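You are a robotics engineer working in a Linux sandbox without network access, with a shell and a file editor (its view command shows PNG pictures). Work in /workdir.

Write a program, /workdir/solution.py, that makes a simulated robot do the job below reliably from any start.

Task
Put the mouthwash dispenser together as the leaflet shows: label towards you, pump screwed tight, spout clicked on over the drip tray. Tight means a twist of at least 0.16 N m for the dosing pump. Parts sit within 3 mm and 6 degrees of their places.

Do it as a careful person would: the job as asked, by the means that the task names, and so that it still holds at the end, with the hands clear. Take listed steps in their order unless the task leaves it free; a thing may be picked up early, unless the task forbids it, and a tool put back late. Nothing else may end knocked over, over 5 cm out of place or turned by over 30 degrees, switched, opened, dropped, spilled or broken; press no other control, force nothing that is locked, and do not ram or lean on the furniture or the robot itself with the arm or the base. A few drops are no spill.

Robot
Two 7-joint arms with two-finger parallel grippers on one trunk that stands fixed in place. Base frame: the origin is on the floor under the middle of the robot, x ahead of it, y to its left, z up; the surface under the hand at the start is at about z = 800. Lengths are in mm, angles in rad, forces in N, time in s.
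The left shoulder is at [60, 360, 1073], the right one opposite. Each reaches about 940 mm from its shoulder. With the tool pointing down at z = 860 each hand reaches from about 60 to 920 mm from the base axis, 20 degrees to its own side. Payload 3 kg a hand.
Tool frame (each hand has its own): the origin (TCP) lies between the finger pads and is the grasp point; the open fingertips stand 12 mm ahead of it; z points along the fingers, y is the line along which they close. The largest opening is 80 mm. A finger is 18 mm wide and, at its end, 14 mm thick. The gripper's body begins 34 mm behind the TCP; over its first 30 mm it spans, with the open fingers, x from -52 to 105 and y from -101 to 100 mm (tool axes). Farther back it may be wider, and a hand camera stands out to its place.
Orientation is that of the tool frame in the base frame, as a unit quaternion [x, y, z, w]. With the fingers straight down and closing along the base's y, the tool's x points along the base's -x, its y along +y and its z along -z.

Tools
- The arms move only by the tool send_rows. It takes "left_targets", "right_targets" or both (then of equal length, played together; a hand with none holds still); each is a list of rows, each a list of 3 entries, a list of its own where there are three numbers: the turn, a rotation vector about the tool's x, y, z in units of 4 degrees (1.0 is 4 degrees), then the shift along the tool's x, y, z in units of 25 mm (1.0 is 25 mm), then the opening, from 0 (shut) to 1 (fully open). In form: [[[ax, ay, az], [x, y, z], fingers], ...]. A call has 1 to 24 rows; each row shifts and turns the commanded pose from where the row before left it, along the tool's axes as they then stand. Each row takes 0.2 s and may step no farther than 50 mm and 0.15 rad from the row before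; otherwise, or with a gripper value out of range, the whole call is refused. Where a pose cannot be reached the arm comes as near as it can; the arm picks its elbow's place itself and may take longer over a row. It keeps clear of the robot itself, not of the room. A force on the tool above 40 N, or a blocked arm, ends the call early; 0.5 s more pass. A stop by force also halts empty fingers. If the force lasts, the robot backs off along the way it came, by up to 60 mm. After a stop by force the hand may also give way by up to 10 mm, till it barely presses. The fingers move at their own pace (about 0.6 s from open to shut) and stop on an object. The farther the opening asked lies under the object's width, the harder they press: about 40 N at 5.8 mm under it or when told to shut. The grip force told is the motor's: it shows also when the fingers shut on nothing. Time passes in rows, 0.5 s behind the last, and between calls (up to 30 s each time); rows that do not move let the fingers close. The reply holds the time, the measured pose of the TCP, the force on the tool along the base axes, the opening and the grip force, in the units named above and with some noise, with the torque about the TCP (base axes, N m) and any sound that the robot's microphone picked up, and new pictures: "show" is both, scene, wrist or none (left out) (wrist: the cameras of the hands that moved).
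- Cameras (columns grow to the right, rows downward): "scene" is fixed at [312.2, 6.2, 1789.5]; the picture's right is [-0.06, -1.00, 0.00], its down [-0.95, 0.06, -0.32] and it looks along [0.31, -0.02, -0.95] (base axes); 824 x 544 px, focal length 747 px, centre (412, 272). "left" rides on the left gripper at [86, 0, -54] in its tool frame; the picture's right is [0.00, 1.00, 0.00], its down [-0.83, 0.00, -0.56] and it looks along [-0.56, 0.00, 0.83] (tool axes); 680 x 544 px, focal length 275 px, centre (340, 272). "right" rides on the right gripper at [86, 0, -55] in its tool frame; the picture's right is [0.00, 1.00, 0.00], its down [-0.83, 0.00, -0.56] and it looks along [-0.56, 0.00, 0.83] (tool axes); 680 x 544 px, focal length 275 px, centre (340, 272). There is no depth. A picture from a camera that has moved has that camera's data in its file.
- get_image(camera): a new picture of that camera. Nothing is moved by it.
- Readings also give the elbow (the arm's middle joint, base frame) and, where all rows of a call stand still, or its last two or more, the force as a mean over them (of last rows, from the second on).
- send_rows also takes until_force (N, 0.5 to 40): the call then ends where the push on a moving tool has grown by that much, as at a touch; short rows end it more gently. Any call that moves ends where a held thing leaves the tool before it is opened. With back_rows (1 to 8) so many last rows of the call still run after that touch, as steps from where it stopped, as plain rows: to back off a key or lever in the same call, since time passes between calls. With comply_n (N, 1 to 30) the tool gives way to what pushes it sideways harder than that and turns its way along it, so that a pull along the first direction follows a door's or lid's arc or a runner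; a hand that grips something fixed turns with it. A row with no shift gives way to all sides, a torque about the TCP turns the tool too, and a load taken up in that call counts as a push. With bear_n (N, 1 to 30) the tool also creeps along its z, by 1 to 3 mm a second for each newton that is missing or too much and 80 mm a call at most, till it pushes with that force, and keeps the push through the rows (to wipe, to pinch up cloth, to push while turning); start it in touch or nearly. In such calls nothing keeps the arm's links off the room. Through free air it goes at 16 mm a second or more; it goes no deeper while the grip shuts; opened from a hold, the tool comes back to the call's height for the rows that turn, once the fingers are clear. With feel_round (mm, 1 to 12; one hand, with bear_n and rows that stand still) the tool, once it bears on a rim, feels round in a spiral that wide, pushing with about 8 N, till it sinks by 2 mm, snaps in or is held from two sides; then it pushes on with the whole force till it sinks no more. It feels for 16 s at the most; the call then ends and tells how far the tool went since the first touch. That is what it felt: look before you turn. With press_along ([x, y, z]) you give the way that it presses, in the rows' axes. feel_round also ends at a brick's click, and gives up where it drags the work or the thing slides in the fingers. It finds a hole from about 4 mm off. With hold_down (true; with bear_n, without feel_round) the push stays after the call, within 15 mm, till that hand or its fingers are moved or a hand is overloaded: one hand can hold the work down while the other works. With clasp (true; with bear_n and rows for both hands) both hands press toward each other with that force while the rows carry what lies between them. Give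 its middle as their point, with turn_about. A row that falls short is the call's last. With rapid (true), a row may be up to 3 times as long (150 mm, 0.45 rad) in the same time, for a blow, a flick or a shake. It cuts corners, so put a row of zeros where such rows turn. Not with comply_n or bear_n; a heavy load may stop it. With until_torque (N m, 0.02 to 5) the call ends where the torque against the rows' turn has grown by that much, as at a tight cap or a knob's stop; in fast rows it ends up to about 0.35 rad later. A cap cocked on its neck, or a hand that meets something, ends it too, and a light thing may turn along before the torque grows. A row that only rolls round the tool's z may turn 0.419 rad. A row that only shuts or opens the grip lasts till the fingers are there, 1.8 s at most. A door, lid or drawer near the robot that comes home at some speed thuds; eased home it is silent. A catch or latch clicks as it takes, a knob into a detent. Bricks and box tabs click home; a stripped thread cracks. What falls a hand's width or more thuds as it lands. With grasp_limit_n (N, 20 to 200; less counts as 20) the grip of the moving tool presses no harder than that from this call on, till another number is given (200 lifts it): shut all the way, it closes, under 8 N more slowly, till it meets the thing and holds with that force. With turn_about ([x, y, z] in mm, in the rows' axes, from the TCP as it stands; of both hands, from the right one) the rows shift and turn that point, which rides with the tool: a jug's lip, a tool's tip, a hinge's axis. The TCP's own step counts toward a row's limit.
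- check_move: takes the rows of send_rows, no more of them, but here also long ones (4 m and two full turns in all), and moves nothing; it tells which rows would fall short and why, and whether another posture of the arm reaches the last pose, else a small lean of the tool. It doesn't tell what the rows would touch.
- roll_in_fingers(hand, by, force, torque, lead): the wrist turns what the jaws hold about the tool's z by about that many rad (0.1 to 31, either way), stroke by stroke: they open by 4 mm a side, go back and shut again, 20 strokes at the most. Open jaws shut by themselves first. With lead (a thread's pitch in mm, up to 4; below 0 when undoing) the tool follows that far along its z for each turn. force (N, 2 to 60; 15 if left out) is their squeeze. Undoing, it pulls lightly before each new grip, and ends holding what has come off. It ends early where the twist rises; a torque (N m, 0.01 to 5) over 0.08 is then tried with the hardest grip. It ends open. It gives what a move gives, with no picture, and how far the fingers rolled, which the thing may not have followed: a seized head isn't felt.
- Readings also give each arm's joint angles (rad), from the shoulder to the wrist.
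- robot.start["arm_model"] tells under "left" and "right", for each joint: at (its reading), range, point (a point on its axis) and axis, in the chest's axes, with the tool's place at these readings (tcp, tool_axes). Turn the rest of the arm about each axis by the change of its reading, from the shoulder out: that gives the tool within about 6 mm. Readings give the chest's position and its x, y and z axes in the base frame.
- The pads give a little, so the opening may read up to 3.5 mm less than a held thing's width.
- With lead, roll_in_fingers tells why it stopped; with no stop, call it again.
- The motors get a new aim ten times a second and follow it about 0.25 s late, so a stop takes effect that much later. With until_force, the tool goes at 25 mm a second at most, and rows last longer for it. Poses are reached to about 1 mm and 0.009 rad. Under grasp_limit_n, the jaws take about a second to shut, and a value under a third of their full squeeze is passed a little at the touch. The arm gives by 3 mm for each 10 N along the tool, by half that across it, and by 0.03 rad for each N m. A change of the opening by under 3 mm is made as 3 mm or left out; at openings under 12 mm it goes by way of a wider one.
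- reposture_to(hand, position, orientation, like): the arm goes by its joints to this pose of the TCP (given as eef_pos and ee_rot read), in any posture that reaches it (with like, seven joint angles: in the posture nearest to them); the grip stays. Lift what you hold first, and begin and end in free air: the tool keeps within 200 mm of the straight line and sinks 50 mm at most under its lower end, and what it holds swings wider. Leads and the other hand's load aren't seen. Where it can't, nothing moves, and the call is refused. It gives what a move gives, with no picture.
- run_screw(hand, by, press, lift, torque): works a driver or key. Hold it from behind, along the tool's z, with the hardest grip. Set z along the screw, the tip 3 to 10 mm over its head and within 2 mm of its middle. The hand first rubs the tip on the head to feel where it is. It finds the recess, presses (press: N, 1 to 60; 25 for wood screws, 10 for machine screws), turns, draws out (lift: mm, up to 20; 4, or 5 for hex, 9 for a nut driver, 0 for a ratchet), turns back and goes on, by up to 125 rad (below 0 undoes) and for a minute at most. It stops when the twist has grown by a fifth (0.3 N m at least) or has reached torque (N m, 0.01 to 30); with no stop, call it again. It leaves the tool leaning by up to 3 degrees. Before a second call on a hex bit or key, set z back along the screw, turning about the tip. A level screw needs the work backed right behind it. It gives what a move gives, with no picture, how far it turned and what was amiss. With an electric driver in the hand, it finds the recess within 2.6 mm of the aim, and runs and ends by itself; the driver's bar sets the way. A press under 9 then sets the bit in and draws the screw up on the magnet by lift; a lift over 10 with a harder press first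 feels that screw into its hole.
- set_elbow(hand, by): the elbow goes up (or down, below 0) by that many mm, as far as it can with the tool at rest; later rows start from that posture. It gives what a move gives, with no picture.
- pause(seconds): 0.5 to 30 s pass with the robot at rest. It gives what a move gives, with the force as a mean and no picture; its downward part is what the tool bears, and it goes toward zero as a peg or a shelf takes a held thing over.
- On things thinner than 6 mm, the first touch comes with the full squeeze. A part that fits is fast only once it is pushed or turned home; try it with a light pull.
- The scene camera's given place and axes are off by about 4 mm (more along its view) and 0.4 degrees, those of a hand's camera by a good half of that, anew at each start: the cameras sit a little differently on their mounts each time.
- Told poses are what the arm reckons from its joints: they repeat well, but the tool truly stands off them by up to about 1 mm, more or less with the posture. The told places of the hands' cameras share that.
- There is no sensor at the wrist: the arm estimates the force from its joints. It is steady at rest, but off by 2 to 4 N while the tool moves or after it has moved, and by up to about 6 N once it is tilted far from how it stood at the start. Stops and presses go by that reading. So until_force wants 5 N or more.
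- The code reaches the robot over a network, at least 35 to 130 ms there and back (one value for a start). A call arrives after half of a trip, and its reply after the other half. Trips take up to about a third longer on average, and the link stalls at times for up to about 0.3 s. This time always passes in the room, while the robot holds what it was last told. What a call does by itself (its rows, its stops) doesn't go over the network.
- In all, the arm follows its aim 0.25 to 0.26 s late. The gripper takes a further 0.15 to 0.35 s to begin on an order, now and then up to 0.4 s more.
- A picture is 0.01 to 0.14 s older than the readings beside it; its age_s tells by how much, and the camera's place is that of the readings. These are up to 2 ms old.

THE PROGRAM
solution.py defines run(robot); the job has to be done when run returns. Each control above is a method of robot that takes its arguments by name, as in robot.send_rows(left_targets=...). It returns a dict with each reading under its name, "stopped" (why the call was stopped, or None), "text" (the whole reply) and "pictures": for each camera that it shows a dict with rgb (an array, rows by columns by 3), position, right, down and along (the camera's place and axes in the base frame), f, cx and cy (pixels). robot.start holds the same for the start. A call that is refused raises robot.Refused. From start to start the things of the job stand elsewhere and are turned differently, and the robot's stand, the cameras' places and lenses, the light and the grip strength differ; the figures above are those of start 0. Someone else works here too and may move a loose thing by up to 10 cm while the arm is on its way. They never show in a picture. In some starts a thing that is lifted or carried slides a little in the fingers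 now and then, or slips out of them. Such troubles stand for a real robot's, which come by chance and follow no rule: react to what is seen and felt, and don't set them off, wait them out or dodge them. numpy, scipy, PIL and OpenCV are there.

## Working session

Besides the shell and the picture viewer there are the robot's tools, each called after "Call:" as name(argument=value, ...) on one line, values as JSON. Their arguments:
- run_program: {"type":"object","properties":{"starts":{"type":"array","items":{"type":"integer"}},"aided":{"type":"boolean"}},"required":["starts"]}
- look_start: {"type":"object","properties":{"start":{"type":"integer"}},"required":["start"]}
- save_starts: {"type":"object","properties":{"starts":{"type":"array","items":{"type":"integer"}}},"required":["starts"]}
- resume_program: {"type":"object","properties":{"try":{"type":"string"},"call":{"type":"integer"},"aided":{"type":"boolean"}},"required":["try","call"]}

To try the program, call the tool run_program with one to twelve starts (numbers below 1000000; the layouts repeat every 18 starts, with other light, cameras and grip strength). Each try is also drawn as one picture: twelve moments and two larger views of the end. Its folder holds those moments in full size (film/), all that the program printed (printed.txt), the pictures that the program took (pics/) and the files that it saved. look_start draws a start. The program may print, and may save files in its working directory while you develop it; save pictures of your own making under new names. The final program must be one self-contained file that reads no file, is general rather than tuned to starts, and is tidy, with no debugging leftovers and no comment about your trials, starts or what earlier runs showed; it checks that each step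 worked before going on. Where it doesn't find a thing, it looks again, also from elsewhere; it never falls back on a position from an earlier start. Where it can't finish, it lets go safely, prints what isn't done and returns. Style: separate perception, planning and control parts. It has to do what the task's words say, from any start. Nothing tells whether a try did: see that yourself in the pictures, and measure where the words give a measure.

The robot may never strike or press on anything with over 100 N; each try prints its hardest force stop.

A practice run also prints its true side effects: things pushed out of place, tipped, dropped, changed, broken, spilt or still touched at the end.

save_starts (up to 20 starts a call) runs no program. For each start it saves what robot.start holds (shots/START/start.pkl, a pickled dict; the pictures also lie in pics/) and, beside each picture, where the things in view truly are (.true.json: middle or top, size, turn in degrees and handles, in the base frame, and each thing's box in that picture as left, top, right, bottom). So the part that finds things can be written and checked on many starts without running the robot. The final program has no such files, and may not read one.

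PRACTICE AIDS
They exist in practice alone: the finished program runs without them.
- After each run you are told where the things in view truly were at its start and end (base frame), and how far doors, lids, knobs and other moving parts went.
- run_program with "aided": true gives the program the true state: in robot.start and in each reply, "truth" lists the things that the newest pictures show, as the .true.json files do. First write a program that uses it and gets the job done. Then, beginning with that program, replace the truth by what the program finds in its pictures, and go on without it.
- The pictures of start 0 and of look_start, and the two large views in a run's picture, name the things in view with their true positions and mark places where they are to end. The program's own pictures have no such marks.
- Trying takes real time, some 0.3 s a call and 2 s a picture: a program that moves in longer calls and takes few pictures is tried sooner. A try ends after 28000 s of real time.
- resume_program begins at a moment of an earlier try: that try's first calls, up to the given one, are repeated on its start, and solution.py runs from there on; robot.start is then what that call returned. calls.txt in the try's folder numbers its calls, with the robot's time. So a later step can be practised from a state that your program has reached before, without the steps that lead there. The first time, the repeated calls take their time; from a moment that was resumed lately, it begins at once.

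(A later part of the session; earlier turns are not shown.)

View /workdir/v/a.png

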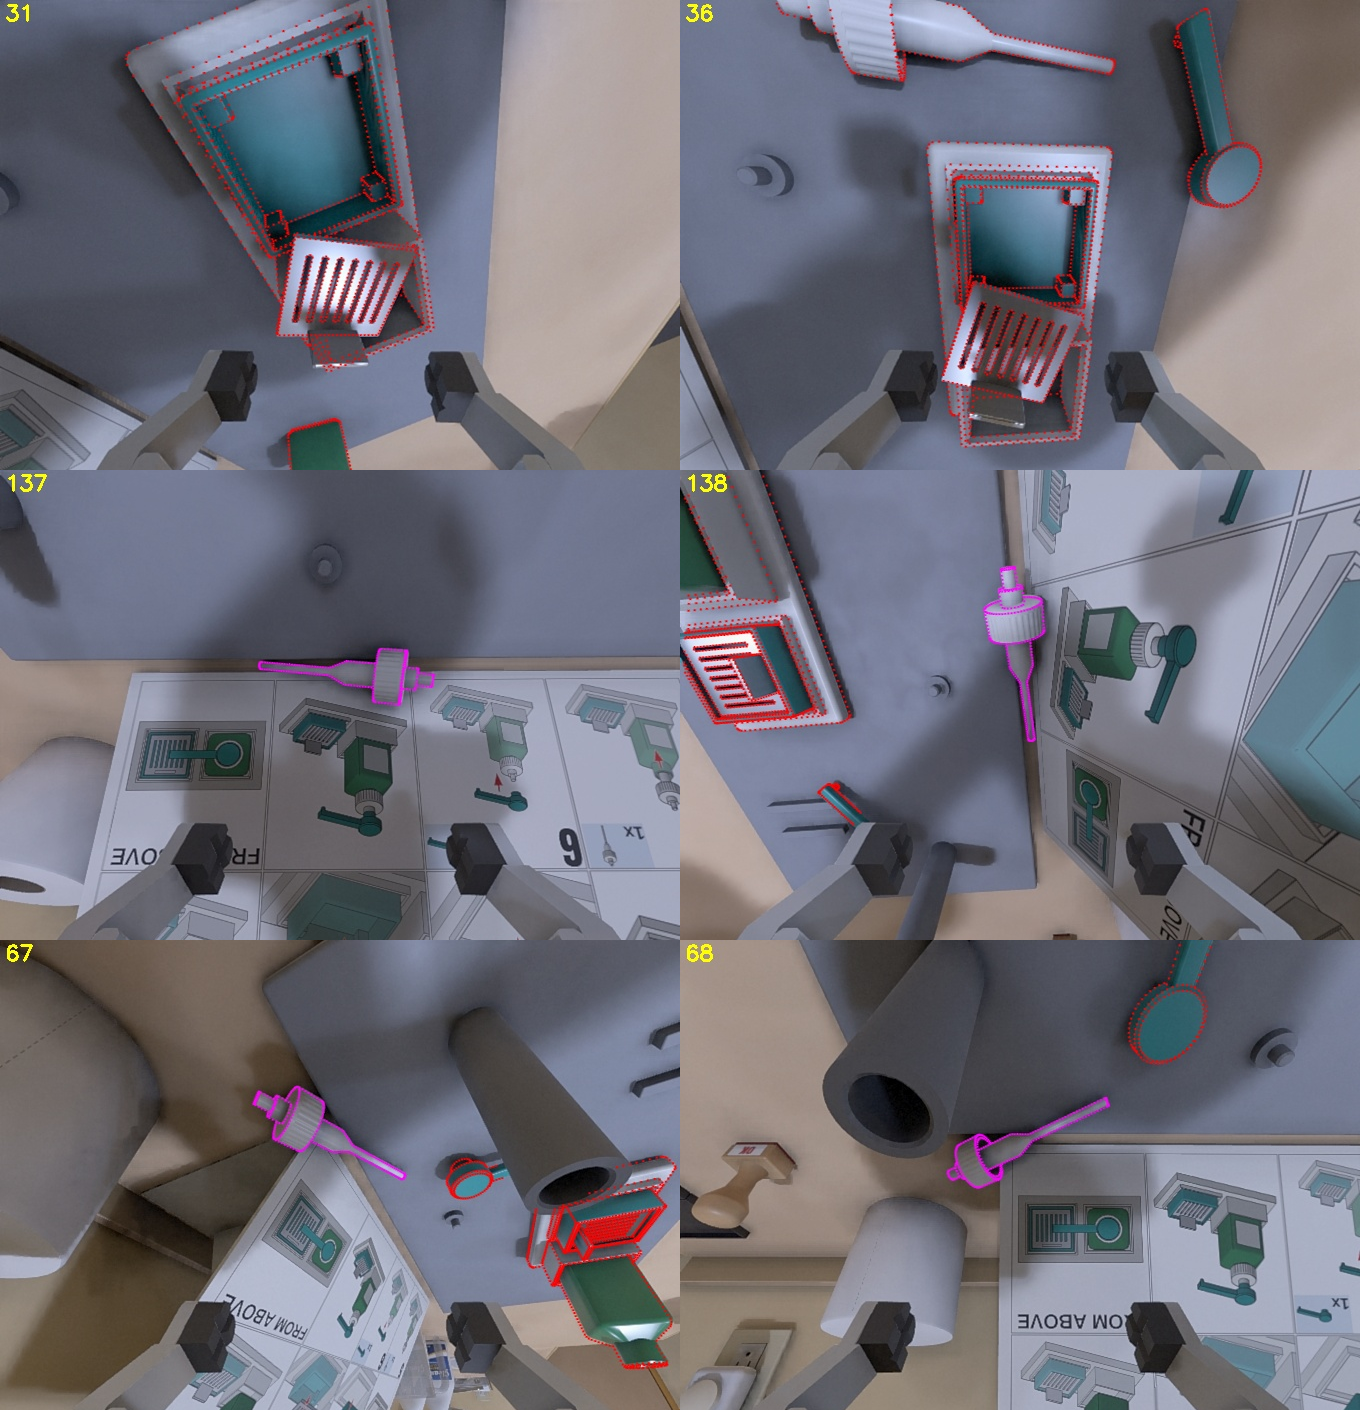

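```bash
cd /workdir; wc src/*.py; cat src/a_geometry.py src/b_things.py
```

```text
   243   1320  10537 src/a_geometry.py
   157   1188   8416 src/b_things.py
   371   2405  19788 src/c_vision.py
   349   2373  19204 src/d_scene.py
   377   2691  20397 src/e_planning.py
   138    625   6015 src/f_control.py
   475   2273  21903 src/g_task.py
  2110  12875 106260 total
"""Assembles the mouthwash dispenser: tray, grate, bottle, pump and spout, in the leaflet's order.

Lengths are in mm, angles in rad, poses are 4x4 matrices in the base frame unless named otherwise.
"""
import copy
import itertools
from dataclasses import dataclass, field

import cv2
import numpy as np
from scipy.spatial.transform import Rotation

# ======================================================================================
# Geometry
# ======================================================================================

X, Y, Z = np.eye(3)
DEG = np.pi / 180


def unit(v):
    v = np.asarray(v, float)
    return v / np.maximum(np.linalg.norm(v, axis=-1, keepdims=True), 1e-12)


def turn(vector):
    return cv2.Rodrigues(np.asarray(vector, float))[0]


def turn_vector(rot):
    return Rotation.from_matrix(rot).as_rotvec()


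def turn_between(a, b):
    """The smallest rotation that takes direction a to direction b."""
    axis = np.cross(a, b)
    if np.linalg.norm(axis) < 1e-9:
        axis = np.cross(a, X if abs(a[0]) < 0.9 else Y)
    return turn(unit(axis) * angle_between(a, b))


def angle_between(a, b):
    return np.arccos(np.clip(np.dot(unit(a), unit(b)), -1, 1))


def wrap(angle, period=2 * np.pi):
    return (angle + period / 2) % period - period / 2


def pose(position=(0, 0, 0), rot=None):
    out = np.eye(4)
    out[:3, 3] = position
    if rot is not None:
        out[:3, :3] = rot
    return out


def upright(position, yaw=0.0):
    return pose(position, turn(Z * yaw))


def inverse(T):
    return pose(-T[:3, :3].T @ T[:3, 3], T[:3, :3].T)


def carry(T, points):
    return np.asarray(points, float) @ T[:3, :3].T + T[:3, 3]


def shifted(T, by):
    return pose(T[:3, 3] + by, T[:3, :3])


def nudged(T, step, pivot=(0, 0, 0)):
    """T shifted by step[:3] and turned by step[3:] about its own point `pivot`."""
    centre = carry(T, pivot)
    rot = turn(step[3:6])
    return pose(centre + step[:3] + rot @ (T[:3, 3] - centre), rot @ T[:3, :3])


def blend(A, B, share):
    rot = A[:3, :3] @ turn(share * turn_vector(A[:3, :3].T @ B[:3, :3]))
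    return pose(A[:3, 3] + share * (B[:3, 3] - A[:3, 3]), rot)


def apart(A, B):
    """Distance and angle between two poses."""
    cosine = (np.trace(A[:3, :3].T @ B[:3, :3]) - 1) / 2
    return np.linalg.norm(A[:3, 3] - B[:3, 3]), np.arccos(np.clip(cosine, -1, 1))


def yaw_of(T):
    return np.arctan2(T[1, 0] - T[0, 1], T[0, 0] + T[1, 1])


def tilt_of(T):
    return angle_between(T[:3, 2], Z)


def ring(half_x, half_y, z, radius=0.0, centre=(0, 0), steps=0):
    """A level rectangle, anticlockwise, each corner rounded in `steps` facets."""
    points = []
    for k, (sx, sy) in enumerate(((1, 1), (-1, 1), (-1, -1), (1, -1))):
        for a in (k + np.linspace(0, 1, steps + 1)) * np.pi / 2:
            points.append((centre[0] + sx * (half_x - radius) + radius * np.cos(a),
                           centre[1] + sy * (half_y - radius) + radius * np.sin(a), z))
    return np.array(points)


def tower(profile, centre=(0, 0), steps=0):
    """A stack of square rings from (half width, height, corner radius) triples."""
    return np.array([ring(half, half, z, radius, centre, steps) for half, z, radius in profile])


def pillow(half_x, half_y, low, high, fillet, centre=(0, 0)):
    """A box with rounded edges."""
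    slopes = np.linspace(0, np.pi / 2, 4)
    levels = [(low + fillet, a - np.pi / 2) for a in slopes] + [(high - fillet, a) for a in slopes]
    return np.array([ring(half_x - fillet * (1 - np.cos(a)), half_y - fillet * (1 - np.cos(a)),
                          z + fillet * np.sin(a), fillet * np.cos(a) + 0.01, centre, 3) for z, a in levels])


def block(low, high):
    half, centre = np.subtract(high, low) / 2, np.add(high, low) / 2
    return np.array([ring(half[0], half[1], z, centre=centre) for z in (low[2], high[2])])


def lathe(profile, centre=(0, 0), facets=24):
    a = np.arange(facets) * 2 * np.pi / facets
    return np.array([np.c_[centre[0] + r * np.cos(a), centre[1] + r * np.sin(a), np.full(facets, z)]
                     for r, z in profile])


class Shape:
    """A surface made of stacks of rings and drawn lines: its triangles, and points along edges that may show."""

    def __init__(self, stacks, lines=(), pitch=2.0):
        triangles, edges = [np.zeros((0, 3, 3))], [np.zeros((0, 4, 3))]
        for rings in stacks:
            lids = [np.broadcast_to(r.mean(0), r.shape)[None] for r in (rings[0], rings[-1])]
            rings = np.concatenate([lids[0], rings, lids[1]])
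            after = np.roll(rings, -1, 1)
            a, b, c, d = rings[:-1], after[:-1], after[1:], rings[1:]
            normal = unit(np.cross(c - a, d - b))
            triangles += [np.stack(t, 2).reshape(-1, 3, 3) for t in ((a, b, c), (a, c, d))]
            edges.append(np.stack([a[1:], b[1:], normal[:-1], normal[1:]], 2).reshape(-1, 4, 3))
            edges.append(np.stack([a, d, np.roll(normal, 1, 1), normal], 2).reshape(-1, 4, 3))
        triangles, edges = np.concatenate(triangles), np.concatenate(edges)
        area = np.cross(triangles[:, 1] - triangles[:, 0], triangles[:, 2] - triangles[:, 0])
        self.triangles = triangles[np.linalg.norm(area, axis=1) > 1e-3]
        bend = np.sum(edges[:, 2] * edges[:, 3], 1)
        whole = np.linalg.norm(edges[:, 2:], axis=2).min(1) > 0.5
        keep = whole & (bend < 0.9999) & (np.linalg.norm(edges[:, 1] - edges[:, 0], axis=1) > 0.05)
        drawn = np.array([(p, q, n, n) for p, q, n in lines], float).reshape(-1, 4, 3)
        edges = np.concatenate([edges[keep], drawn])
        crease = np.r_[bend[keep] < np.cos(40 * DEG), np.ones(len(drawn), bool)]
        length = np.linalg.norm(edges[:, 1] - edges[:, 0], axis=1)
        count = np.maximum(1, np.round(length / pitch)).astype(int)
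        edge = np.repeat(np.arange(len(edges)), count)
        share = (np.arange(len(edge)) - (np.cumsum(count) - count)[edge] + 0.5) / count[edge]
        self.points = edges[edge, 0] + share[:, None] * (edges[edge, 1] - edges[edge, 0])
        self.tangents = unit(edges[edge, 1] - edges[edge, 0])
        self.normals = edges[edge, 2:]
        self.crease = crease[edge]
        self.lengths = (length / count)[edge]
        self.corners = np.unique(edges[:, :2].reshape(-1, 3).round(3), axis=0)
        self.middle = (self.corners.min(0) + self.corners.max(0)) / 2
        self.radius = np.linalg.norm(self.corners - self.middle, axis=1).max()

    def hides(self, eye, points, slack=0.4):
        """Which of the points lie behind this shape as seen from the eye (all in its frame)."""
        rays = points - eye
        reach = np.linalg.norm(rays, axis=1)
        off_axis = np.linalg.norm(np.cross(rays, self.middle - eye), axis=1) / reach
        near = np.flatnonzero(off_axis < self.radius)
        corners = self.triangles - eye
        spans = np.cross(corners[:, [1, 2, 0]], corners[:, [2, 0, 1]])
        volume = np.sum(spans[:, 0] * corners[:, 0], 1)
        facing = volume < -1e-6
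        spans = (spans[facing] / volume[facing, None, None]).astype(np.float32)
        a, b, c = (spans[:, k] @ rays[near].T.astype(np.float32) for k in range(3))
        inside = (np.minimum(np.minimum(a, b), c) > -1e-6) & (a + b + c > 1 + slack / reach[near])
        hidden = np.zeros(len(points), bool)
        hidden[near] = inside.any(0)
        return hidden

    def showing(self, eye):
        """Indices of the edge points that are outline or crease from the eye, and not hidden."""
        one, other = np.einsum("nkj,nj->kn", self.normals, eye - self.points) / np.linalg.norm(eye - self.middle)
        index = np.flatnonzero(((one > 0) != (other > 0)) | (self.crease & (np.maximum(one, other) > 0.25)))
        return index[~self.hides(eye, self.points[index])]


class Boxes:
    """Solid boxes for keeping clear; the arrays may have leading axes for many poses."""

    def __init__(self, centres, axes, halves):
        self.centres, self.axes, self.halves = centres, axes, halves

    @classmethod
    def spanning(cls, *spans):
        low, high = np.array(spans, float).transpose(1, 0, 2)
        return cls((low + high) / 2, np.tile(np.eye(3), (len(low), 1, 1)), (high - low) / 2)

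    @classmethod
    def cylinder(cls, radius, low, high, centre=(0, 0)):
        half = (radius, radius * np.tan(np.pi / 8), (high - low) / 2)
        axes = np.array([turn(Z * k * np.pi / 4) for k in range(4)])
        return cls(np.tile((*centre, (low + high) / 2), (4, 1)), axes, np.tile(half, (4, 1)))

    def __add__(self, other):
        return Boxes(np.concatenate([self.centres, other.centres], -2),
                     np.concatenate([self.axes, other.axes], -3), np.concatenate([self.halves, other.halves]))

    def at(self, T):
        rot = T[..., None, :3, :3]
        return Boxes((rot @ self.centres[..., None])[..., 0] + T[..., None, :3, 3], rot @ self.axes, self.halves)

    def tops(self, places):
        """The height of the highest box over each place (x, y)."""
        local = np.einsum("...nj,njk->...nk", np.dstack([places, np.zeros(places.shape[:2])])[..., None, :]
                          - self.centres, self.axes)
        faces = [(sign * self.halves - local) / (self.axes[:, 2] + 1e-9) for sign in (1, -1)]
        enter, leave = np.minimum(*faces).max(-1), np.maximum(*faces).min(-1)
        return np.where(leave > enter, leave, 0).max(-1)

    def gap(self, fixed, enough=25.0):
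        """For each pose, a lower bound of the distance to the fixed boxes, `enough` at the most."""
        centres = self.centres.reshape(-1, len(self.halves), 3)
        axes = self.axes.reshape(-1, len(self.halves), 3, 3)
        extent = (np.abs(axes) @ self.halves[..., None])[..., 0]
        fixed_extent = (np.abs(fixed.axes) @ fixed.halves[..., None])[..., 0]
        between = np.abs(centres[:, :, None] - fixed.centres) - extent[:, :, None] - fixed_extent
        n, i, j = np.nonzero(between.max(-1) < enough)
        own, other = axes[n, i].transpose(0, 2, 1), fixed.axes[j].transpose(0, 2, 1)
        crossed = unit(np.cross(own[:, :, None], other[:, None]).reshape(-1, 9, 3))
        ways = np.concatenate([own, other, crossed], 1)
        split = (np.abs(ways @ (fixed.centres[j] - centres[n, i])[..., None])
                 - np.abs(ways @ axes[n, i]) @ self.halves[i, :, None]
                 - np.abs(ways @ fixed.axes[j]) @ fixed.halves[j, :, None])
        gaps = np.full(len(centres), enough)
        np.minimum.at(gaps, n, split.max(axis=(1, 2), initial=-np.inf))
        return gaps


# ======================================================================================
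# The things of the job, each in its own frame with z up as it stands in the dispenser
# ======================================================================================

@dataclass(eq=False)
class Kind:
    name: str
    shape: Shape
    boxes: Boxes
    colour: str = "pale"                                  # teal, green, slate or pale
    rests: list = field(default_factory=lambda: [np.eye(3)])  # how it can lie, the usual way first
    symmetry: int = 1                                     # like positions about z; 0 if it is round
    lookalikes: list = field(default_factory=list)        # own poses that a fit may be taken in by
    slots: list = field(default_factory=list)             # openings that show from above


def socket(centre_y, inner, top):
    return tower([(inner + 4.1, 14, 0), (inner + 4.1, top, 0), (inner + 2, top, 0),
                  (inner, top - 2, 0), (inner, 14.01, 0)], (0, centre_y))


def walls(inner, outer, low, high, centre_y=0):
    spans = [((-outer, inner, low), (outer, outer, high)), ((-outer, -outer, low), (outer, -inner, high)),
             ((inner, -outer, low), (outer, outer, high)), ((-outer, -outer, low), (-inner, outer, high))]
    return Boxes.spanning(*spans).at(pose((0, centre_y, 0)))


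def tipped(axis, degrees):
    return turn(axis * degrees * DEG)


BOARD_HALF, BOARD_TOP = np.array([135, 290]), 9
RAILS = [((-100, y - 3.8, BOARD_TOP), (-40, y + 3.8, 16)) for y in (-185, -155)]
HOLDER_AT, PEG_AT = (48.5, -229), (80, -60.5)
HOLDER = Shape([lathe([(13, BOARD_TOP), (13, 115), (9.3, 115), (9.3, 20)], HOLDER_AT, 12)], pitch=4)
BOARD = Kind(
    "board",
    Shape([pillow(*BOARD_HALF, 0, BOARD_TOP, 1.5), *(block(*rail) for rail in RAILS),
           lathe([(13, BOARD_TOP), (13, 115), (9.3, 115), (9.3, 20)], HOLDER_AT),
           lathe([(7.8, BOARD_TOP), (7.8, 14), (3.6, 14), (3.6, 23)], PEG_AT, 12)], pitch=6),
    Boxes.spanning(((-135, -290, 0), (135, 290, BOARD_TOP)), *RAILS)
    + Boxes.cylinder(14, 0, 115, HOLDER_AT) + Boxes.cylinder(8, 0, 23, PEG_AT), colour="slate")

# Round the board: the table, the leaflet on its easel, the wall, and the zones where other things are kept.
EASEL = pose((146, 0, 0), tipped(Y, 35))
LEAFLET = Shape([carry(EASEL, block((0, -212, 0), (2, 212, 330)))], pitch=50)
SURROUNDINGS = (
    Boxes.spanning(((-500, -900, -50), (400, 900, 0)), ((335, -900, 0), (400, 900, 900)),
                   ((140, 245, 0), (400, 420, 150)), ((-5, 420, 0), (160, 900, 100)),
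                   ((160, 420, 0), (400, 900, 275)), ((210, -375, 0), (400, -245, 118)),
                   ((135, -900, 0), (400, -380, 72)))
    + Boxes.spanning(((0, -212, 0), (200, 212, 330))).at(EASEL))

STAND = Kind(
    "stand",
    Shape([pillow(42, 78, 0, 14, 3.5), socket(36, 26.7, 42), socket(-36, 28.7, 20)], pitch=4),
    Boxes.spanning(((-42, -78, 0), (42, 78, 14))) + walls(26.7, 30.8, 14, 42, 36) + walls(28.7, 32.8, 14, 20, -36))

POSTS = [(np.minimum(a, b), np.maximum(a, b)) for a, b in
         (((24.8 * x, 24.8 * y, 4), (18.2 * x, 18.2 * y, 15)) for x in (1, -1) for y in (1, -1))]
TRAY = Kind(
    "tray",
    Shape([tower([(26.9, 0, 0.1), (27.9, 1, 1), (27.9, 21, 1), (27.6, 21.7, 0.7), (26.9, 22, 0.1),
                  (25.3, 22, 0.01), (24.8, 21.5, 0.01), (24.8, 4, 0.01)], steps=2),
           *(block(*post) for post in POSTS)]),
    Boxes.spanning(((-28, -28, 0), (28, 28, 4)), *POSTS) + walls(24.8, 28, 0, 22),
    colour="teal", symmetry=4, rests=[np.eye(3), tipped(Y, 180), tipped(Y, 90)])

SLOTS = [np.array([(-17.8, y - 1.1, 2.8), (15.8, y - 1.1, 2.8), (15.8, y + 1.1, 2.8), (-17.8, y + 1.1, 2.8)])
         for y in range(-18, 19, 6)]
PLATE, TAB = ((-24.4, -24.4, 0), (24.4, 24.4, 2.8)), ((19.6, -12, 2.8), (22.2, 12, 22))
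GRATE = Kind(
    "grate",
    Shape([block(*PLATE), block(*TAB)], [(slot[k - 1] - depth * Z, slot[k] - depth * Z, face) for slot in SLOTS
                                         for k in range(4) for depth, face in ((0, Z), (2.8, -Z))]),
    Boxes.spanning(PLATE, TAB),
    rests=[np.eye(3), tipped(Y, 156.5), tipped(Y, 96.5)], slots=SLOTS,
    lookalikes=[*(pose(shift) for shift in (6 * Y, -6 * Y, 2.5 * X, -2.5 * X)), upright((-2, 0, 0), np.pi)])

LABEL = np.array([(-26, y, z) for y in np.linspace(-13, 13, 5) for z in np.linspace(48, 72, 5)])
BOTTLE = Kind(
    "bottle",
    Shape([tower([(22.6, 0, 4.5), (25.6, 3, 7.5), (25.6, 83.7, 7.5), (24.5, 87.2, 10.6), (12.1, 97.5, 10.2)], steps=4),
           lathe([(13.8, 92), (13.8, 112.4), (12.8, 113.4), (10, 113.4), (10, 97.6)])], pitch=3),
    Boxes.spanning(((-26, -26, 0), (26, 26, 88)), ((-19, -19, 88), (19, 19, 94))) + Boxes.cylinder(13.8, 94, 113),
    colour="green", symmetry=4, rests=[np.eye(3), tipped(Y, 90)])

PUMP = Kind(
    "pump",
    Shape([lathe([(2.6, 0), (2.6, 53.5), (8.1, 65.5), (8.1, 102), (15.2, 102), (15.2, 88), (17.7, 88),
                  (17.7, 105), (7, 105), (7, 114), (4, 114), (4, 124)], facets=20)]),
    Boxes.spanning(((-2.6, -2.6, 0), (2.6, 2.6, 54)), ((-7, -7, 54), (7, 7, 114)), ((-4, -4, 114), (4, 4, 124)))
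    + Boxes.cylinder(17.5, 88, 105),
    symmetry=0, rests=[tipped(Y, 80.3), tipped(Y, 87), tipped(Y, 74)])

BORE = lathe([(4.3, 0)], facets=12)[0]
SPOUT = Kind(
    "spout",
    Shape([lathe([(8, 0), (8, 11), (15, 11), (15, 20.5), (13.5, 22)]), pillow(30, 5.1, 14, 20, 1.2, (40, 0)),
           lathe([(2.6, 7), (2.6, 14.1)], (65, 0), 8)], [(BORE[k - 1], BORE[k], -Z) for k in range(len(BORE))]),
    Boxes.spanning(((-7, -7, 0), (7, 7, 11)), ((12, -5, 14), (70, 5, 20)), ((62, -3, 7), (68, 3, 14)))
    + Boxes.cylinder(15, 11, 22),
    colour="teal",
    rests=[tipped(Y, 7), tipped(Y, 181), *(tipped(Y, 8) @ tipped(X, roll) for roll in (58, -58, 90, -90))],
    lookalikes=[nudged(np.eye(4), (0, 0, 0, *(axis * 8 * DEG)), (0, 0, 17)) for axis in (X, -X, Y, -Y)])

PARTS = [TRAY, GRATE, BOTTLE, PUMP, SPOUT]

# Each part's seat: what it sits on, and its place in the frame of that.
SEATS = {TRAY: (STAND, (0, -36, 14)), GRATE: (TRAY, (0, 0, 15)), BOTTLE: (STAND, (0, 36, 14)),
         PUMP: (BOTTLE, (0, 0, 11)), SPOUT: (PUMP, (0, 0, 114))}
THREAD_PITCH, THREAD_LENGTH = 3.0, 6.0

# The hand, in the tool frame. A finger is given as it stands when the hand is shut.
FULL_OPENING = 80.0
FINGER = Shape([np.array([ring(half, (outer - inner) / 2, z, centre=(0, (outer + inner) / 2)) for half, inner, outer, z
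                          in ((12, 6, 29, -36), (10.5, 4, 17, -10), (10, -0.8, 16, -8), (10, -0.8, 15, 13))])])
PAD_OUTLINE = np.array([[(9.45, 2.5, 8.95), (9.45, 9, 8.95)], [(9.45, 9, 8.95), (9.45, 9, -5.85)],
                        [(9.45, 8, -5.85), (-7.6, 8, -5.85)], [(-7.6, 8, -5.85), (-7.6, 1, -5.85)]])
PALM = Shape([block((-19, -104, -100), (19, 104, -33))], pitch=50)
FINGER_BOXES = Boxes.spanning(((-9, 0, -9), (9, 14.5, 12)), ((-10, 4, -20), (10, 21, -9)),
                              ((-11, 8, -34), (11, 27, -20)))
HAND_BOXES = Boxes.spanning(((-23, -103, -64), (23, 102, -34)), ((-32, -105, -150), (32, 102, -64)),
                            ((-52, -17, -84), (-23, 17, -44)), ((74, -17, -82), (108, 17, -44)),
                            ((23, -8, -108), (80, 8, -66)), ((-46, -46, -260), (46, 46, -100)))


def finger_poses(opening):
    return [upright((0, opening / 2, 0)), upright((0, -opening / 2, 0), np.pi)]


def pads(opening):
    """The edges of the two dark finger pads that a hand's camera sees."""
    return Shape([], [(*(line + Y * opening / 2) * (1, side, 1), X) for line in PAD_OUTLINE for side in (1, -1)], 0.7)


def finger_boxes(opening):
    one, other = finger_poses(opening)
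    return FINGER_BOXES.at(one) + FINGER_BOXES.at(other)


def attitudes(kind, step):
    """Every way a thing can be tipped, one step apart, but for those that look the same."""
    span, rots = 2 * np.pi / kind.symmetry if kind.symmetry else 0, []
    for slope in np.arange(0, np.pi, step):
        count = max(1, round(span * np.sin(slope) / step))
        rots += [turn(Y * slope) @ turn(Z * span * k / count) for k in range(count)]
    return rots


def resting(kind, rot, place, floor):
    """The pose of a thing so turned, with its middle over the place and its lowest point on the floor."""
    position = np.r_[place[:2], 0] - rot @ kind.shape.middle
    position[2] = floor - (kind.shape.corners @ rot[2]).min()
    return pose(position, rot)
```

```bash
cd /workdir; cat src/c_vision.py
```

```text
# ======================================================================================
# Perception: fitting known shapes to the pictures of the hand cameras
# ======================================================================================

class Lens:
    """Where a hand's camera sits in the tool frame: as told, and as found by calibration."""

    def __init__(self, told):
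        self.told = self.mount = told
        self.quality = 0.0

    def calibrate(self, view, opening):
        """Finds the mount from where the finger pads show in a view, unless an earlier view showed them better."""
        view, shape = copy.copy(view), pads(opening)
        view.covers, view.lens = [], Lens(self.told)
        guesses = search(shape, [view.tool], lattice((9, 8, 9), 0.8, view.tool[:3, :3]), [view], (), 0.5, 3, 2.0)
        for T in guesses:
            T = fit(shape, T, [view], (3, 3, 3, 1e-4, 1e-4, 1e-4))
            quality = view.edge_agreement(view.edges(shape, T))
            if quality > max(self.quality, 0.4):
                self.mount, self.quality = inverse(T) @ view.tool @ self.told, quality


def camera_pose(picture):
    u, _, vt = np.linalg.svd(np.array([picture["right"], picture["down"], picture["along"]], float).T)
    return pose(picture["position"], u @ vt)


def soft(value, low, high):
    return np.clip((value - low) / (high - low), 0, 1)


class View:
    """A hand camera's picture, with the tool pose and the opening at which it was taken."""

    def __init__(self, picture, tcp, opening, lens):
        self.lens, self.focal = lens, float(picture["f"])
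        self.centre = np.array([picture["cx"], picture["cy"]]) - 0.5
        self.tool = pose(tcp, camera_pose(picture)[:3, :3] @ lens.told[:3, :3].T)
        self.covers = [(PALM, self.tool)] + [(FINGER, self.tool @ T) for T in finger_poses(opening)]
        self.rgb = np.asarray(picture["rgb"])[..., :3]
        self.size = np.array(self.rgb.shape[1::-1])
        level = np.log(cv2.GaussianBlur(self.rgb.astype(np.float32), (0, 0), 0.7) + 20)
        self.features = np.dstack([level.mean(2), level[..., 0] - level[..., 1], level[..., 2] - level[..., 1]])
        steps = np.linalg.norm(self.features[::4, 2:] - self.features[::4, :-2], axis=2) / 2
        self.faint = 0.012 + 1.5 * float(np.median(steps))
        self.heed = np.ones(self.rgb.shape[:2], np.float32)   # how much an edge counts at each pixel

    def discounting(self, things):
        """A copy of the view in which the edges that belong to these known things count for little."""
        view = copy.copy(self)
        view.heed = self.heed.copy()
        for shape, T in things:
            edges = self.edges(shape, T, things)
            miss, strength = self.match(edges, 1.0)
            found = edges.pixels + miss[:, None] * edges.normals
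            along = edges.normals[:, ::-1] * (0.5, -0.5) * edges.lengths[:, None]
            lines = np.stack([found - along, found + along], 1)[(strength > 0.3) & (np.abs(miss) < 2)]
            cv2.polylines(view.heed, np.round(lines * 8).astype(np.int32), False, 0.3, 3, shift=3)
        return view

    @property
    def camera(self):
        return self.tool @ self.lens.mount

    def project(self, points):
        """Pixels and depths of points in the base frame."""
        local = carry(inverse(self.camera), points)
        depth = local[..., 2]
        return local[..., :2] / np.maximum(depth, 1)[..., None] * self.focal + self.centre, depth

    def sees(self, points, covers=()):
        pixels, depth = self.project(points)
        seen = (depth > 20) & (pixels > 3).all(1) & (pixels < self.size - 4).all(1)
        for shape, T in [*self.covers, *covers]:
            local = inverse(T)
            seen[seen] = ~shape.hides(carry(local, self.camera[:3, 3]), carry(local, points[seen]))
        return seen

    def colour_map(self, colour):
        """How much each pixel looks like a teal, green, slate or pale thing."""
        light, red, blue = cv2.split(self.features)
        if colour == "teal":
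            return soft(-red - 0.7 * blue, 0.0, 0.12) * soft(blue - red / 4, -0.02, 0.06)
        if colour == "green":
            return soft(-red - 0.7 * blue, 0.0, 0.12) * soft(red / 4 - blue, -0.2, -0.1)
        if colour == "slate":
            return soft(blue - red, 0.0, 0.28)
        return light - (red + blue) / 3 + np.minimum(np.minimum(red, blue), 0)

    def edges(self, shape, T, covers=()):
        """The edge points of a shape that this view should show."""
        index = shape.showing(carry(inverse(T), self.camera[:3, 3]))
        points = carry(T, shape.points[index])
        seen = self.sees(points, covers)
        index, points = index[seen], points[seen]
        pixels = self.project(points)[0]
        along = (self.project(points + 0.1 * shape.tangents[index] @ T[:3, :3].T)[0] - pixels) * 10
        spans = shape.lengths[index]
        return Edges(points, pixels, unit(along) @ np.array([[0, 1], [-1, 0]]),
                     np.linalg.norm(along, axis=1) * spans, spans)

    def match(self, edges, spread):
        """Offset to the likeliest picture edge across each model edge, and that edge's strength from 0 to 1."""
        if not len(edges.points):
            return np.zeros(0), np.zeros(0)
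        reach = np.ceil(2 * spread + 2)
        offsets = np.arange(-reach, reach + 0.1, 0.5)
        line = edges.pixels[:, None] + offsets[:, None] * edges.normals[:, None]
        along = edges.normals[:, None, ::-1] * (1.5, -1.5)
        left, middle, right = (cv2.remap(self.features, (line + k * along).astype(np.float32), None, cv2.INTER_CUBIC,
                                         borderMode=cv2.BORDER_REPLICATE) for k in (-1, 0, 1))
        profile = (left + middle + right) / 3
        slope = np.linalg.norm(profile[:, 2:] - profile[:, :-2], axis=2)
        askew = np.linalg.norm(right - left, axis=2)[:, 2:-2] / 3
        before, peak, after, offsets = slope[:, :-2], slope[:, 1:-1], slope[:, 2:], offsets[2:-2]
        strength = peak ** 2 / (peak ** 2 + self.faint ** 2 + 4 * askew ** 2) * ((peak >= before) & (peak > after))
        strength *= cv2.remap(self.heed, line[:, 2:-2].astype(np.float32), None, cv2.INTER_NEAREST)
        rows = np.arange(len(peak))
        best = np.argmax(strength * np.sqrt(peak) * np.exp(-offsets ** 2 / (2 * spread ** 2)), axis=1)
        before, peak, after = before[rows, best], peak[rows, best], after[rows, best]
        fine = 0.5 * (before - after) / np.minimum(before - 2 * peak + after, -1e-9)
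        return offsets[best] + 0.5 * np.clip(fine, -0.5, 0.5), strength[rows, best]

    def edge_agreement(self, edges):
        """How much of the model edges' length lies on picture edges, from 0 to 1."""
        miss, strength = self.match(edges, 1.0)
        return np.sum(edges.lengths * strength * np.exp(-(miss / 1.3) ** 2)) / max(edges.lengths.sum(), 1)

    def colour_agreement(self, kind, T, covers):
        """Overlap between a coloured thing's silhouette and the pixels of its colour, from 0 to 1."""
        triangles, depth = self.project(carry(T, kind.shape.triangles))
        low = np.clip(triangles.min(axis=(0, 1)) - 8, 0, self.size - 1).astype(int)
        high = np.clip(triangles.max(axis=(0, 1)) + 8, low + 1, self.size).astype(int)
        silhouette = np.zeros((high - low)[::-1], np.uint8)
        for corners in np.round((triangles[depth.min(1) > 10] - low) * 8).astype(np.int32):
            cv2.fillConvexPoly(silhouette, corners, 1, shift=3)
        near = cv2.dilate(silhouette, np.ones((13, 13), np.uint8))
        rows, columns = (k[::3] for k in np.nonzero(near))
        rays = np.c_[(np.c_[columns, rows] + low - self.centre) / self.focal, np.ones(len(rows))]
        seen = self.sees(carry(self.camera, rays * self.project(carry(T, kind.shape.middle))[1]), covers)
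        inside = silhouette[rows, columns][seen]
        found = self.colour_map(kind.colour)[rows + low[1], columns + low[0]][seen]
        return np.sum(inside * found) / max(np.sum(np.maximum(inside, found)), 1)


@dataclass
class Edges:
    points: np.ndarray
    pixels: np.ndarray
    normals: np.ndarray
    lengths: np.ndarray   # how much of an edge each point stands for: in pixels,
    spans: np.ndarray     # and in mm


def pixel_rates(view, edges):
    """How fast each edge point moves across its edge in the picture as it moves in the base frame."""
    local = carry(inverse(view.camera), edges.points)
    slant = -np.sum(edges.normals * local[:, :2], 1) / local[:, 2]
    return np.c_[edges.normals, slant] * (view.focal / local[:, 2:]) @ view.camera[:3, :3].T


def edge_equations(view, shape, T, covers, spread):
    """For each edge point: its miss in pixels, its weight, and how the shape's shift and turn would change the miss;
    then the same for a turn of the camera about the TCP."""
    edges = view.edges(shape, T, covers)
    miss, strength = view.match(edges, spread)
    shift = pixel_rates(view, edges)
    own = np.c_[shift, np.cross(edges.points - carry(T, shape.middle), shift)]
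    camera = np.cross(shift, edges.points - view.tool[:3, 3]) @ view.tool[:3, :3]
    return miss, 0.3 * strength * np.minimum(edges.lengths / 4, 1), own, camera


def robust_step(rates, misses, weights, stiffness, moved, spread):
    """The step that best removes the misses, heeding wild ones little and the way moved so far as a spring."""
    step = np.zeros(len(moved))
    for _ in range(5):
        trusted = rates.T * (weights / (1 + ((misses - rates @ step) / (0.7 * spread)) ** 2) ** 2)
        step = np.linalg.solve(trusted @ rates + stiffness, trusted @ misses - stiffness @ moved)
    return step


def fit(shape, T, views, leeway, covers=(), axes=np.eye(3), spreads=(3, 2, 1.5, 1, 1)):
    """Moves a shape till its edges lie on the pictures' edges; the leeway (mm, rad) is given in these axes."""
    both = np.kron(np.eye(2), axes)
    stiffness, moved = both @ np.diag(np.asarray(leeway, float) ** -2) @ both.T, np.zeros(6)
    for spread in spreads:
        misses, weights, rates, _ = map(np.concatenate, zip(*(edge_equations(view, shape, T, covers, spread)
                                                              for view in views)))
        step = robust_step(rates, misses, weights, stiffness, moved, spread)
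        moved += step
        T = nudged(T, step, shape.middle)
    return T


def fit_with_lenses(shapes, poses, views, leeway):
    """Like `fit`, for several shapes at once, and turning each camera about its TCP as well."""
    lenses, poses = list(dict.fromkeys(view.lens for view in views)), list(poses)
    stiffness = np.diag(np.r_[np.tile(leeway, len(shapes)), np.full(3 * len(lenses), 0.005)] ** -2.0)
    moved = np.zeros(len(stiffness))
    for spread in (3, 2, 2, 1.5, 1.5, 1, 1, 1):
        equations = []
        for (shape, T), view in itertools.product(zip(shapes, poses), views):
            miss, weight, own, camera = edge_equations(view, shape, T, (), spread)
            equations.append((np.hstack([own * (other is shape) for other in shapes]
                                        + [camera * (lens is view.lens) for lens in lenses]), miss, weight))
        step = robust_step(*map(np.concatenate, zip(*equations)), stiffness, moved, spread)
        moved += step
        poses = [nudged(T, step[6 * k:6 * k + 6], shape.middle) for k, (shape, T) in enumerate(zip(shapes, poses))]
        for lens, vector in zip(lenses, step[6 * len(shapes):].reshape(-1, 3)):
            lens.mount = pose(rot=turn(vector)) @ lens.mount
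    return poses


def agreement(kind, T, views, covers=()):
    """How well the pictures bear out a pose, from 0 to 1; None if they would show too little of the thing."""
    scores, weights = [], []
    for view in views:
        edges = view.edges(kind.shape, T, covers)
        if edges.lengths.sum() < 60:
            continue
        score = view.edge_agreement(edges)
        if kind.colour in ("teal", "green"):
            score = np.sqrt(score * view.colour_agreement(kind, T, covers))
        scores.append(score)
        weights.append(edges.lengths.sum())
    return np.average(scores, weights=weights) if scores else None


class EdgeMap:
    """Edge strength by direction round a point of the room, at about one pixel for each `grain` mm."""

    DIRECTIONS = 8

    def __init__(self, view, centre, radius, grain):
        pixel, depth = view.project(centre)
        native = view.focal / max(depth, 40)
        self.view, self.scale = view, min(1.0, 1 / (native * grain))
        self.low = np.clip(pixel - 2 * radius * native, 0, view.size - 40).astype(int)
        high = np.clip(pixel + 2 * radius * native, self.low + 40, view.size).astype(int)
        patch, heed = (cv2.resize(image[self.low[1]:high[1], self.low[0]:high[0]], None, fx=self.scale, fy=self.scale,
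                                  interpolation=cv2.INTER_AREA) for image in (view.features, view.heed))
        gx, gy = (cv2.Sobel(patch, -1, k, 1 - k, scale=1 / 8) for k in (1, 0))
        xx, yy, xy = np.sum(gx * gx, 2), np.sum(gy * gy, 2), np.sum(gx * gy, 2)
        energy = xx + yy + 1e-9
        strength = cv2.erode(heed, None) * energy / (energy + (2 * view.faint) ** 2)
        maps = []
        for angle in np.arange(self.DIRECTIONS) * 2 * np.pi / self.DIRECTIONS:
            aligned = np.maximum(((xx - yy) * np.cos(angle) + 2 * xy * np.sin(angle)) / energy, 0)
            response = (strength * aligned ** 2).astype(np.float32)
            maps.append(np.pad(0.6 * cv2.dilate(response, None) + 0.4 * response, 1))
        self.maps = np.array(maps)

    def score(self, edges, shifts):
        """For each shift of the edges: the edge length found in the picture, and the length looked for."""
        every = slice(None, None, len(edges.points) // 150 + 1)
        pixels = self.view.project(edges.points[every] + shifts[:, None])[0]
        cells = np.clip((pixels - self.low + 0.5) * self.scale + 1, 0, np.array(self.maps.shape[:0:-1]) - 1).astype(int)
        slant = np.arctan2(edges.normals[every, 1], edges.normals[every, 0])
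        direction = np.round(slant / np.pi * self.DIRECTIONS).astype(int) % self.DIRECTIONS
        return self.maps[direction, cells[..., 1], cells[..., 0]] @ edges.lengths[every], edges.lengths[every].sum()


def search(shape, poses, shifts, views, covers=(), grain=1.0, count=3, distinct=10.0):
    """Of all the poses under all (or their own) shifts, the few distinct ones whose edges the pictures show best."""
    centre = np.mean([carry(T, shape.middle) for T in poses], axis=0)
    maps = [EdgeMap(view, centre, shape.radius + np.abs(shifts).max(), grain) for view in views]
    shifts, scores = np.broadcast_to(shifts, (len(poses), *np.shape(shifts)[-2:])), []
    for T, own in zip(poses, shifts):
        found, sought = zip(*(m.score(m.view.edges(shape, T, covers), own) for m in maps))
        scores.append(np.sum(found, axis=0) / (np.sum(sought) + 30 * len(maps)))
    scores, best, probes = np.array(scores), [], np.full((1, 8, 3), np.inf)
    box = block(shape.corners.min(0), shape.corners.max(0)).reshape(8, 3)
    for k, j in zip(*np.unravel_index(np.argsort(-scores, axis=None)[:150 * count], scores.shape)):
        T = shifted(poses[k], shifts[k, j])
        if len(best) < count and np.abs(carry(T, box) - probes).max(axis=(1, 2)).min() > distinct:
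            best, probes = [*best, T], np.r_[probes, [carry(T, box)]]
    return best


def lattice(reaches, step, axes=np.eye(3)):
    """Shifts one step apart, out to these reaches along the axes."""
    return np.array(list(itertools.product(*(np.arange(-(r // step), r // step + 1) for r in reaches)))) * step @ axes.T


def best_fit(kind, guesses, views, leeway, covers=(), axes=np.eye(3)):
    """Fits each guess, then the best one's lookalikes; gives the best pose and its agreement."""
    def settle(T):
        T = fit(kind.shape, T, views, leeway, covers, axes)
        return T, agreement(kind, T, views, covers) or 0.0

    best = max(map(settle, guesses), key=lambda result: result[1])
    for _ in range(5 if kind.lookalikes else 0):
        rival = max((settle(best[0] @ T) for T in kind.lookalikes), key=lambda result: result[1])
        if rival[1] <= best[1] + 0.005:
            break
        best = rival
    return best


def refit(kind, expected, view, snug, free, covers, axes=np.eye(3)):
    """A pose close to the expected one and its agreement, unless a pose farther off fits the view clearly better."""
    T = fit(kind.shape, expected, [view], snug, covers, axes)
    score = agreement(kind, T, [view], covers) or 0.0
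    guesses = search(kind.shape, [expected], lattice(free[:3], 1.0, axes), [view], covers, 0.5, 3, 2.0)
    rival = best_fit(kind, [expected, *guesses], [view], free, covers, axes)
    margin = max(0.06, 60 / (view.edges(kind.shape, T, covers).lengths.sum() + 1))
    return rival if rival[1] > score + margin else (T, score)


def footprint(kind, cell):
    """A thing as it usually lies, seen from straight above: 1 on it, 0 round it and in its slots."""
    half = int((kind.shape.radius + 14) / cell)
    image = np.zeros((2 * half + 1,) * 2, np.float32)
    for polygons, value in ((kind.shape.triangles, 1), (kind.slots, 0)):
        for corners in polygons:
            flat = (corners - kind.shape.middle) @ kind.rests[0][:2].T / cell + half
            cv2.fillConvexPoly(image, np.round(flat * 16).astype(np.int32), value, shift=4)
    return image


def contrast(image, reach):
    return image - cv2.GaussianBlur(image, (0, 0), reach)


def blob_filter(image, margin):
    """A filter that is positive on a footprint and negative round it."""
    around = cv2.dilate(image, cv2.getStructuringElement(cv2.MORPH_ELLIPSE, (2 * margin + 1,) * 2)) - image
    return image / image.sum() - around / around.sum()


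def level_grid(centre, half, cell, height):
    xs, ys = (np.arange(c - h, c + h, cell) for c, h in zip(centre, half))
    return np.stack([*np.meshgrid(xs, ys), np.full((len(ys), len(xs)), height)], -1)


def from_above(view, colour, ground, known=()):
    """A view's colour map laid onto a level grid, and how well the view shows each cell past the known shapes."""
    pixels, depth = view.project(ground)
    pixels = pixels.astype(np.float32)
    free = np.ones(view.rgb.shape[:2], np.float32)
    for shape, T in [*view.covers, *known]:
        corners, distance = view.project(carry(T, shape.corners))
        if distance.max() > 5:
            cv2.fillConvexPoly(free, cv2.convexHull(np.clip(corners, -9999, 9999).astype(np.int32)), 0)
    seen = cv2.remap(cv2.erode(free, np.ones((5, 5))), pixels, None, cv2.INTER_NEAREST) * (depth > 20)
    flat = cv2.remap(view.colour_map(colour), pixels, None, cv2.INTER_LINEAR, borderMode=cv2.BORDER_REPLICATE)
    return flat, (seen * np.minimum(1, 300 / np.maximum(depth, 1)) ** 2).astype(np.float32)


def likeness(flat, kernel, yaws):
    """For each cell of a map from above: how well the filter fits there, and at which yaw."""
    hub = ((len(kernel) - 1) / 2,) * 2
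    best, best_yaw = np.zeros_like(flat), np.zeros_like(flat)
    for yaw in yaws:
        turned = cv2.warpAffine(kernel, cv2.getRotationMatrix2D(hub, -yaw / DEG, 1), kernel.shape)
        response = cv2.filter2D(flat, -1, turned - turned.mean(), borderType=cv2.BORDER_REPLICATE)
        best_yaw[response > best] = yaw
        best = np.maximum(best, response)
    return best, best_yaw


def peaks(response, ground, count):
    """The cells of the highest separate peaks."""
    response, found = response.copy(), []
    while len(found) < count and response.max() > 0.01:
        found.append(np.unravel_index(np.argmax(response), response.shape))
        response[np.linalg.norm(ground - ground[found[-1]], axis=2) < 35] = 0
    return found
```

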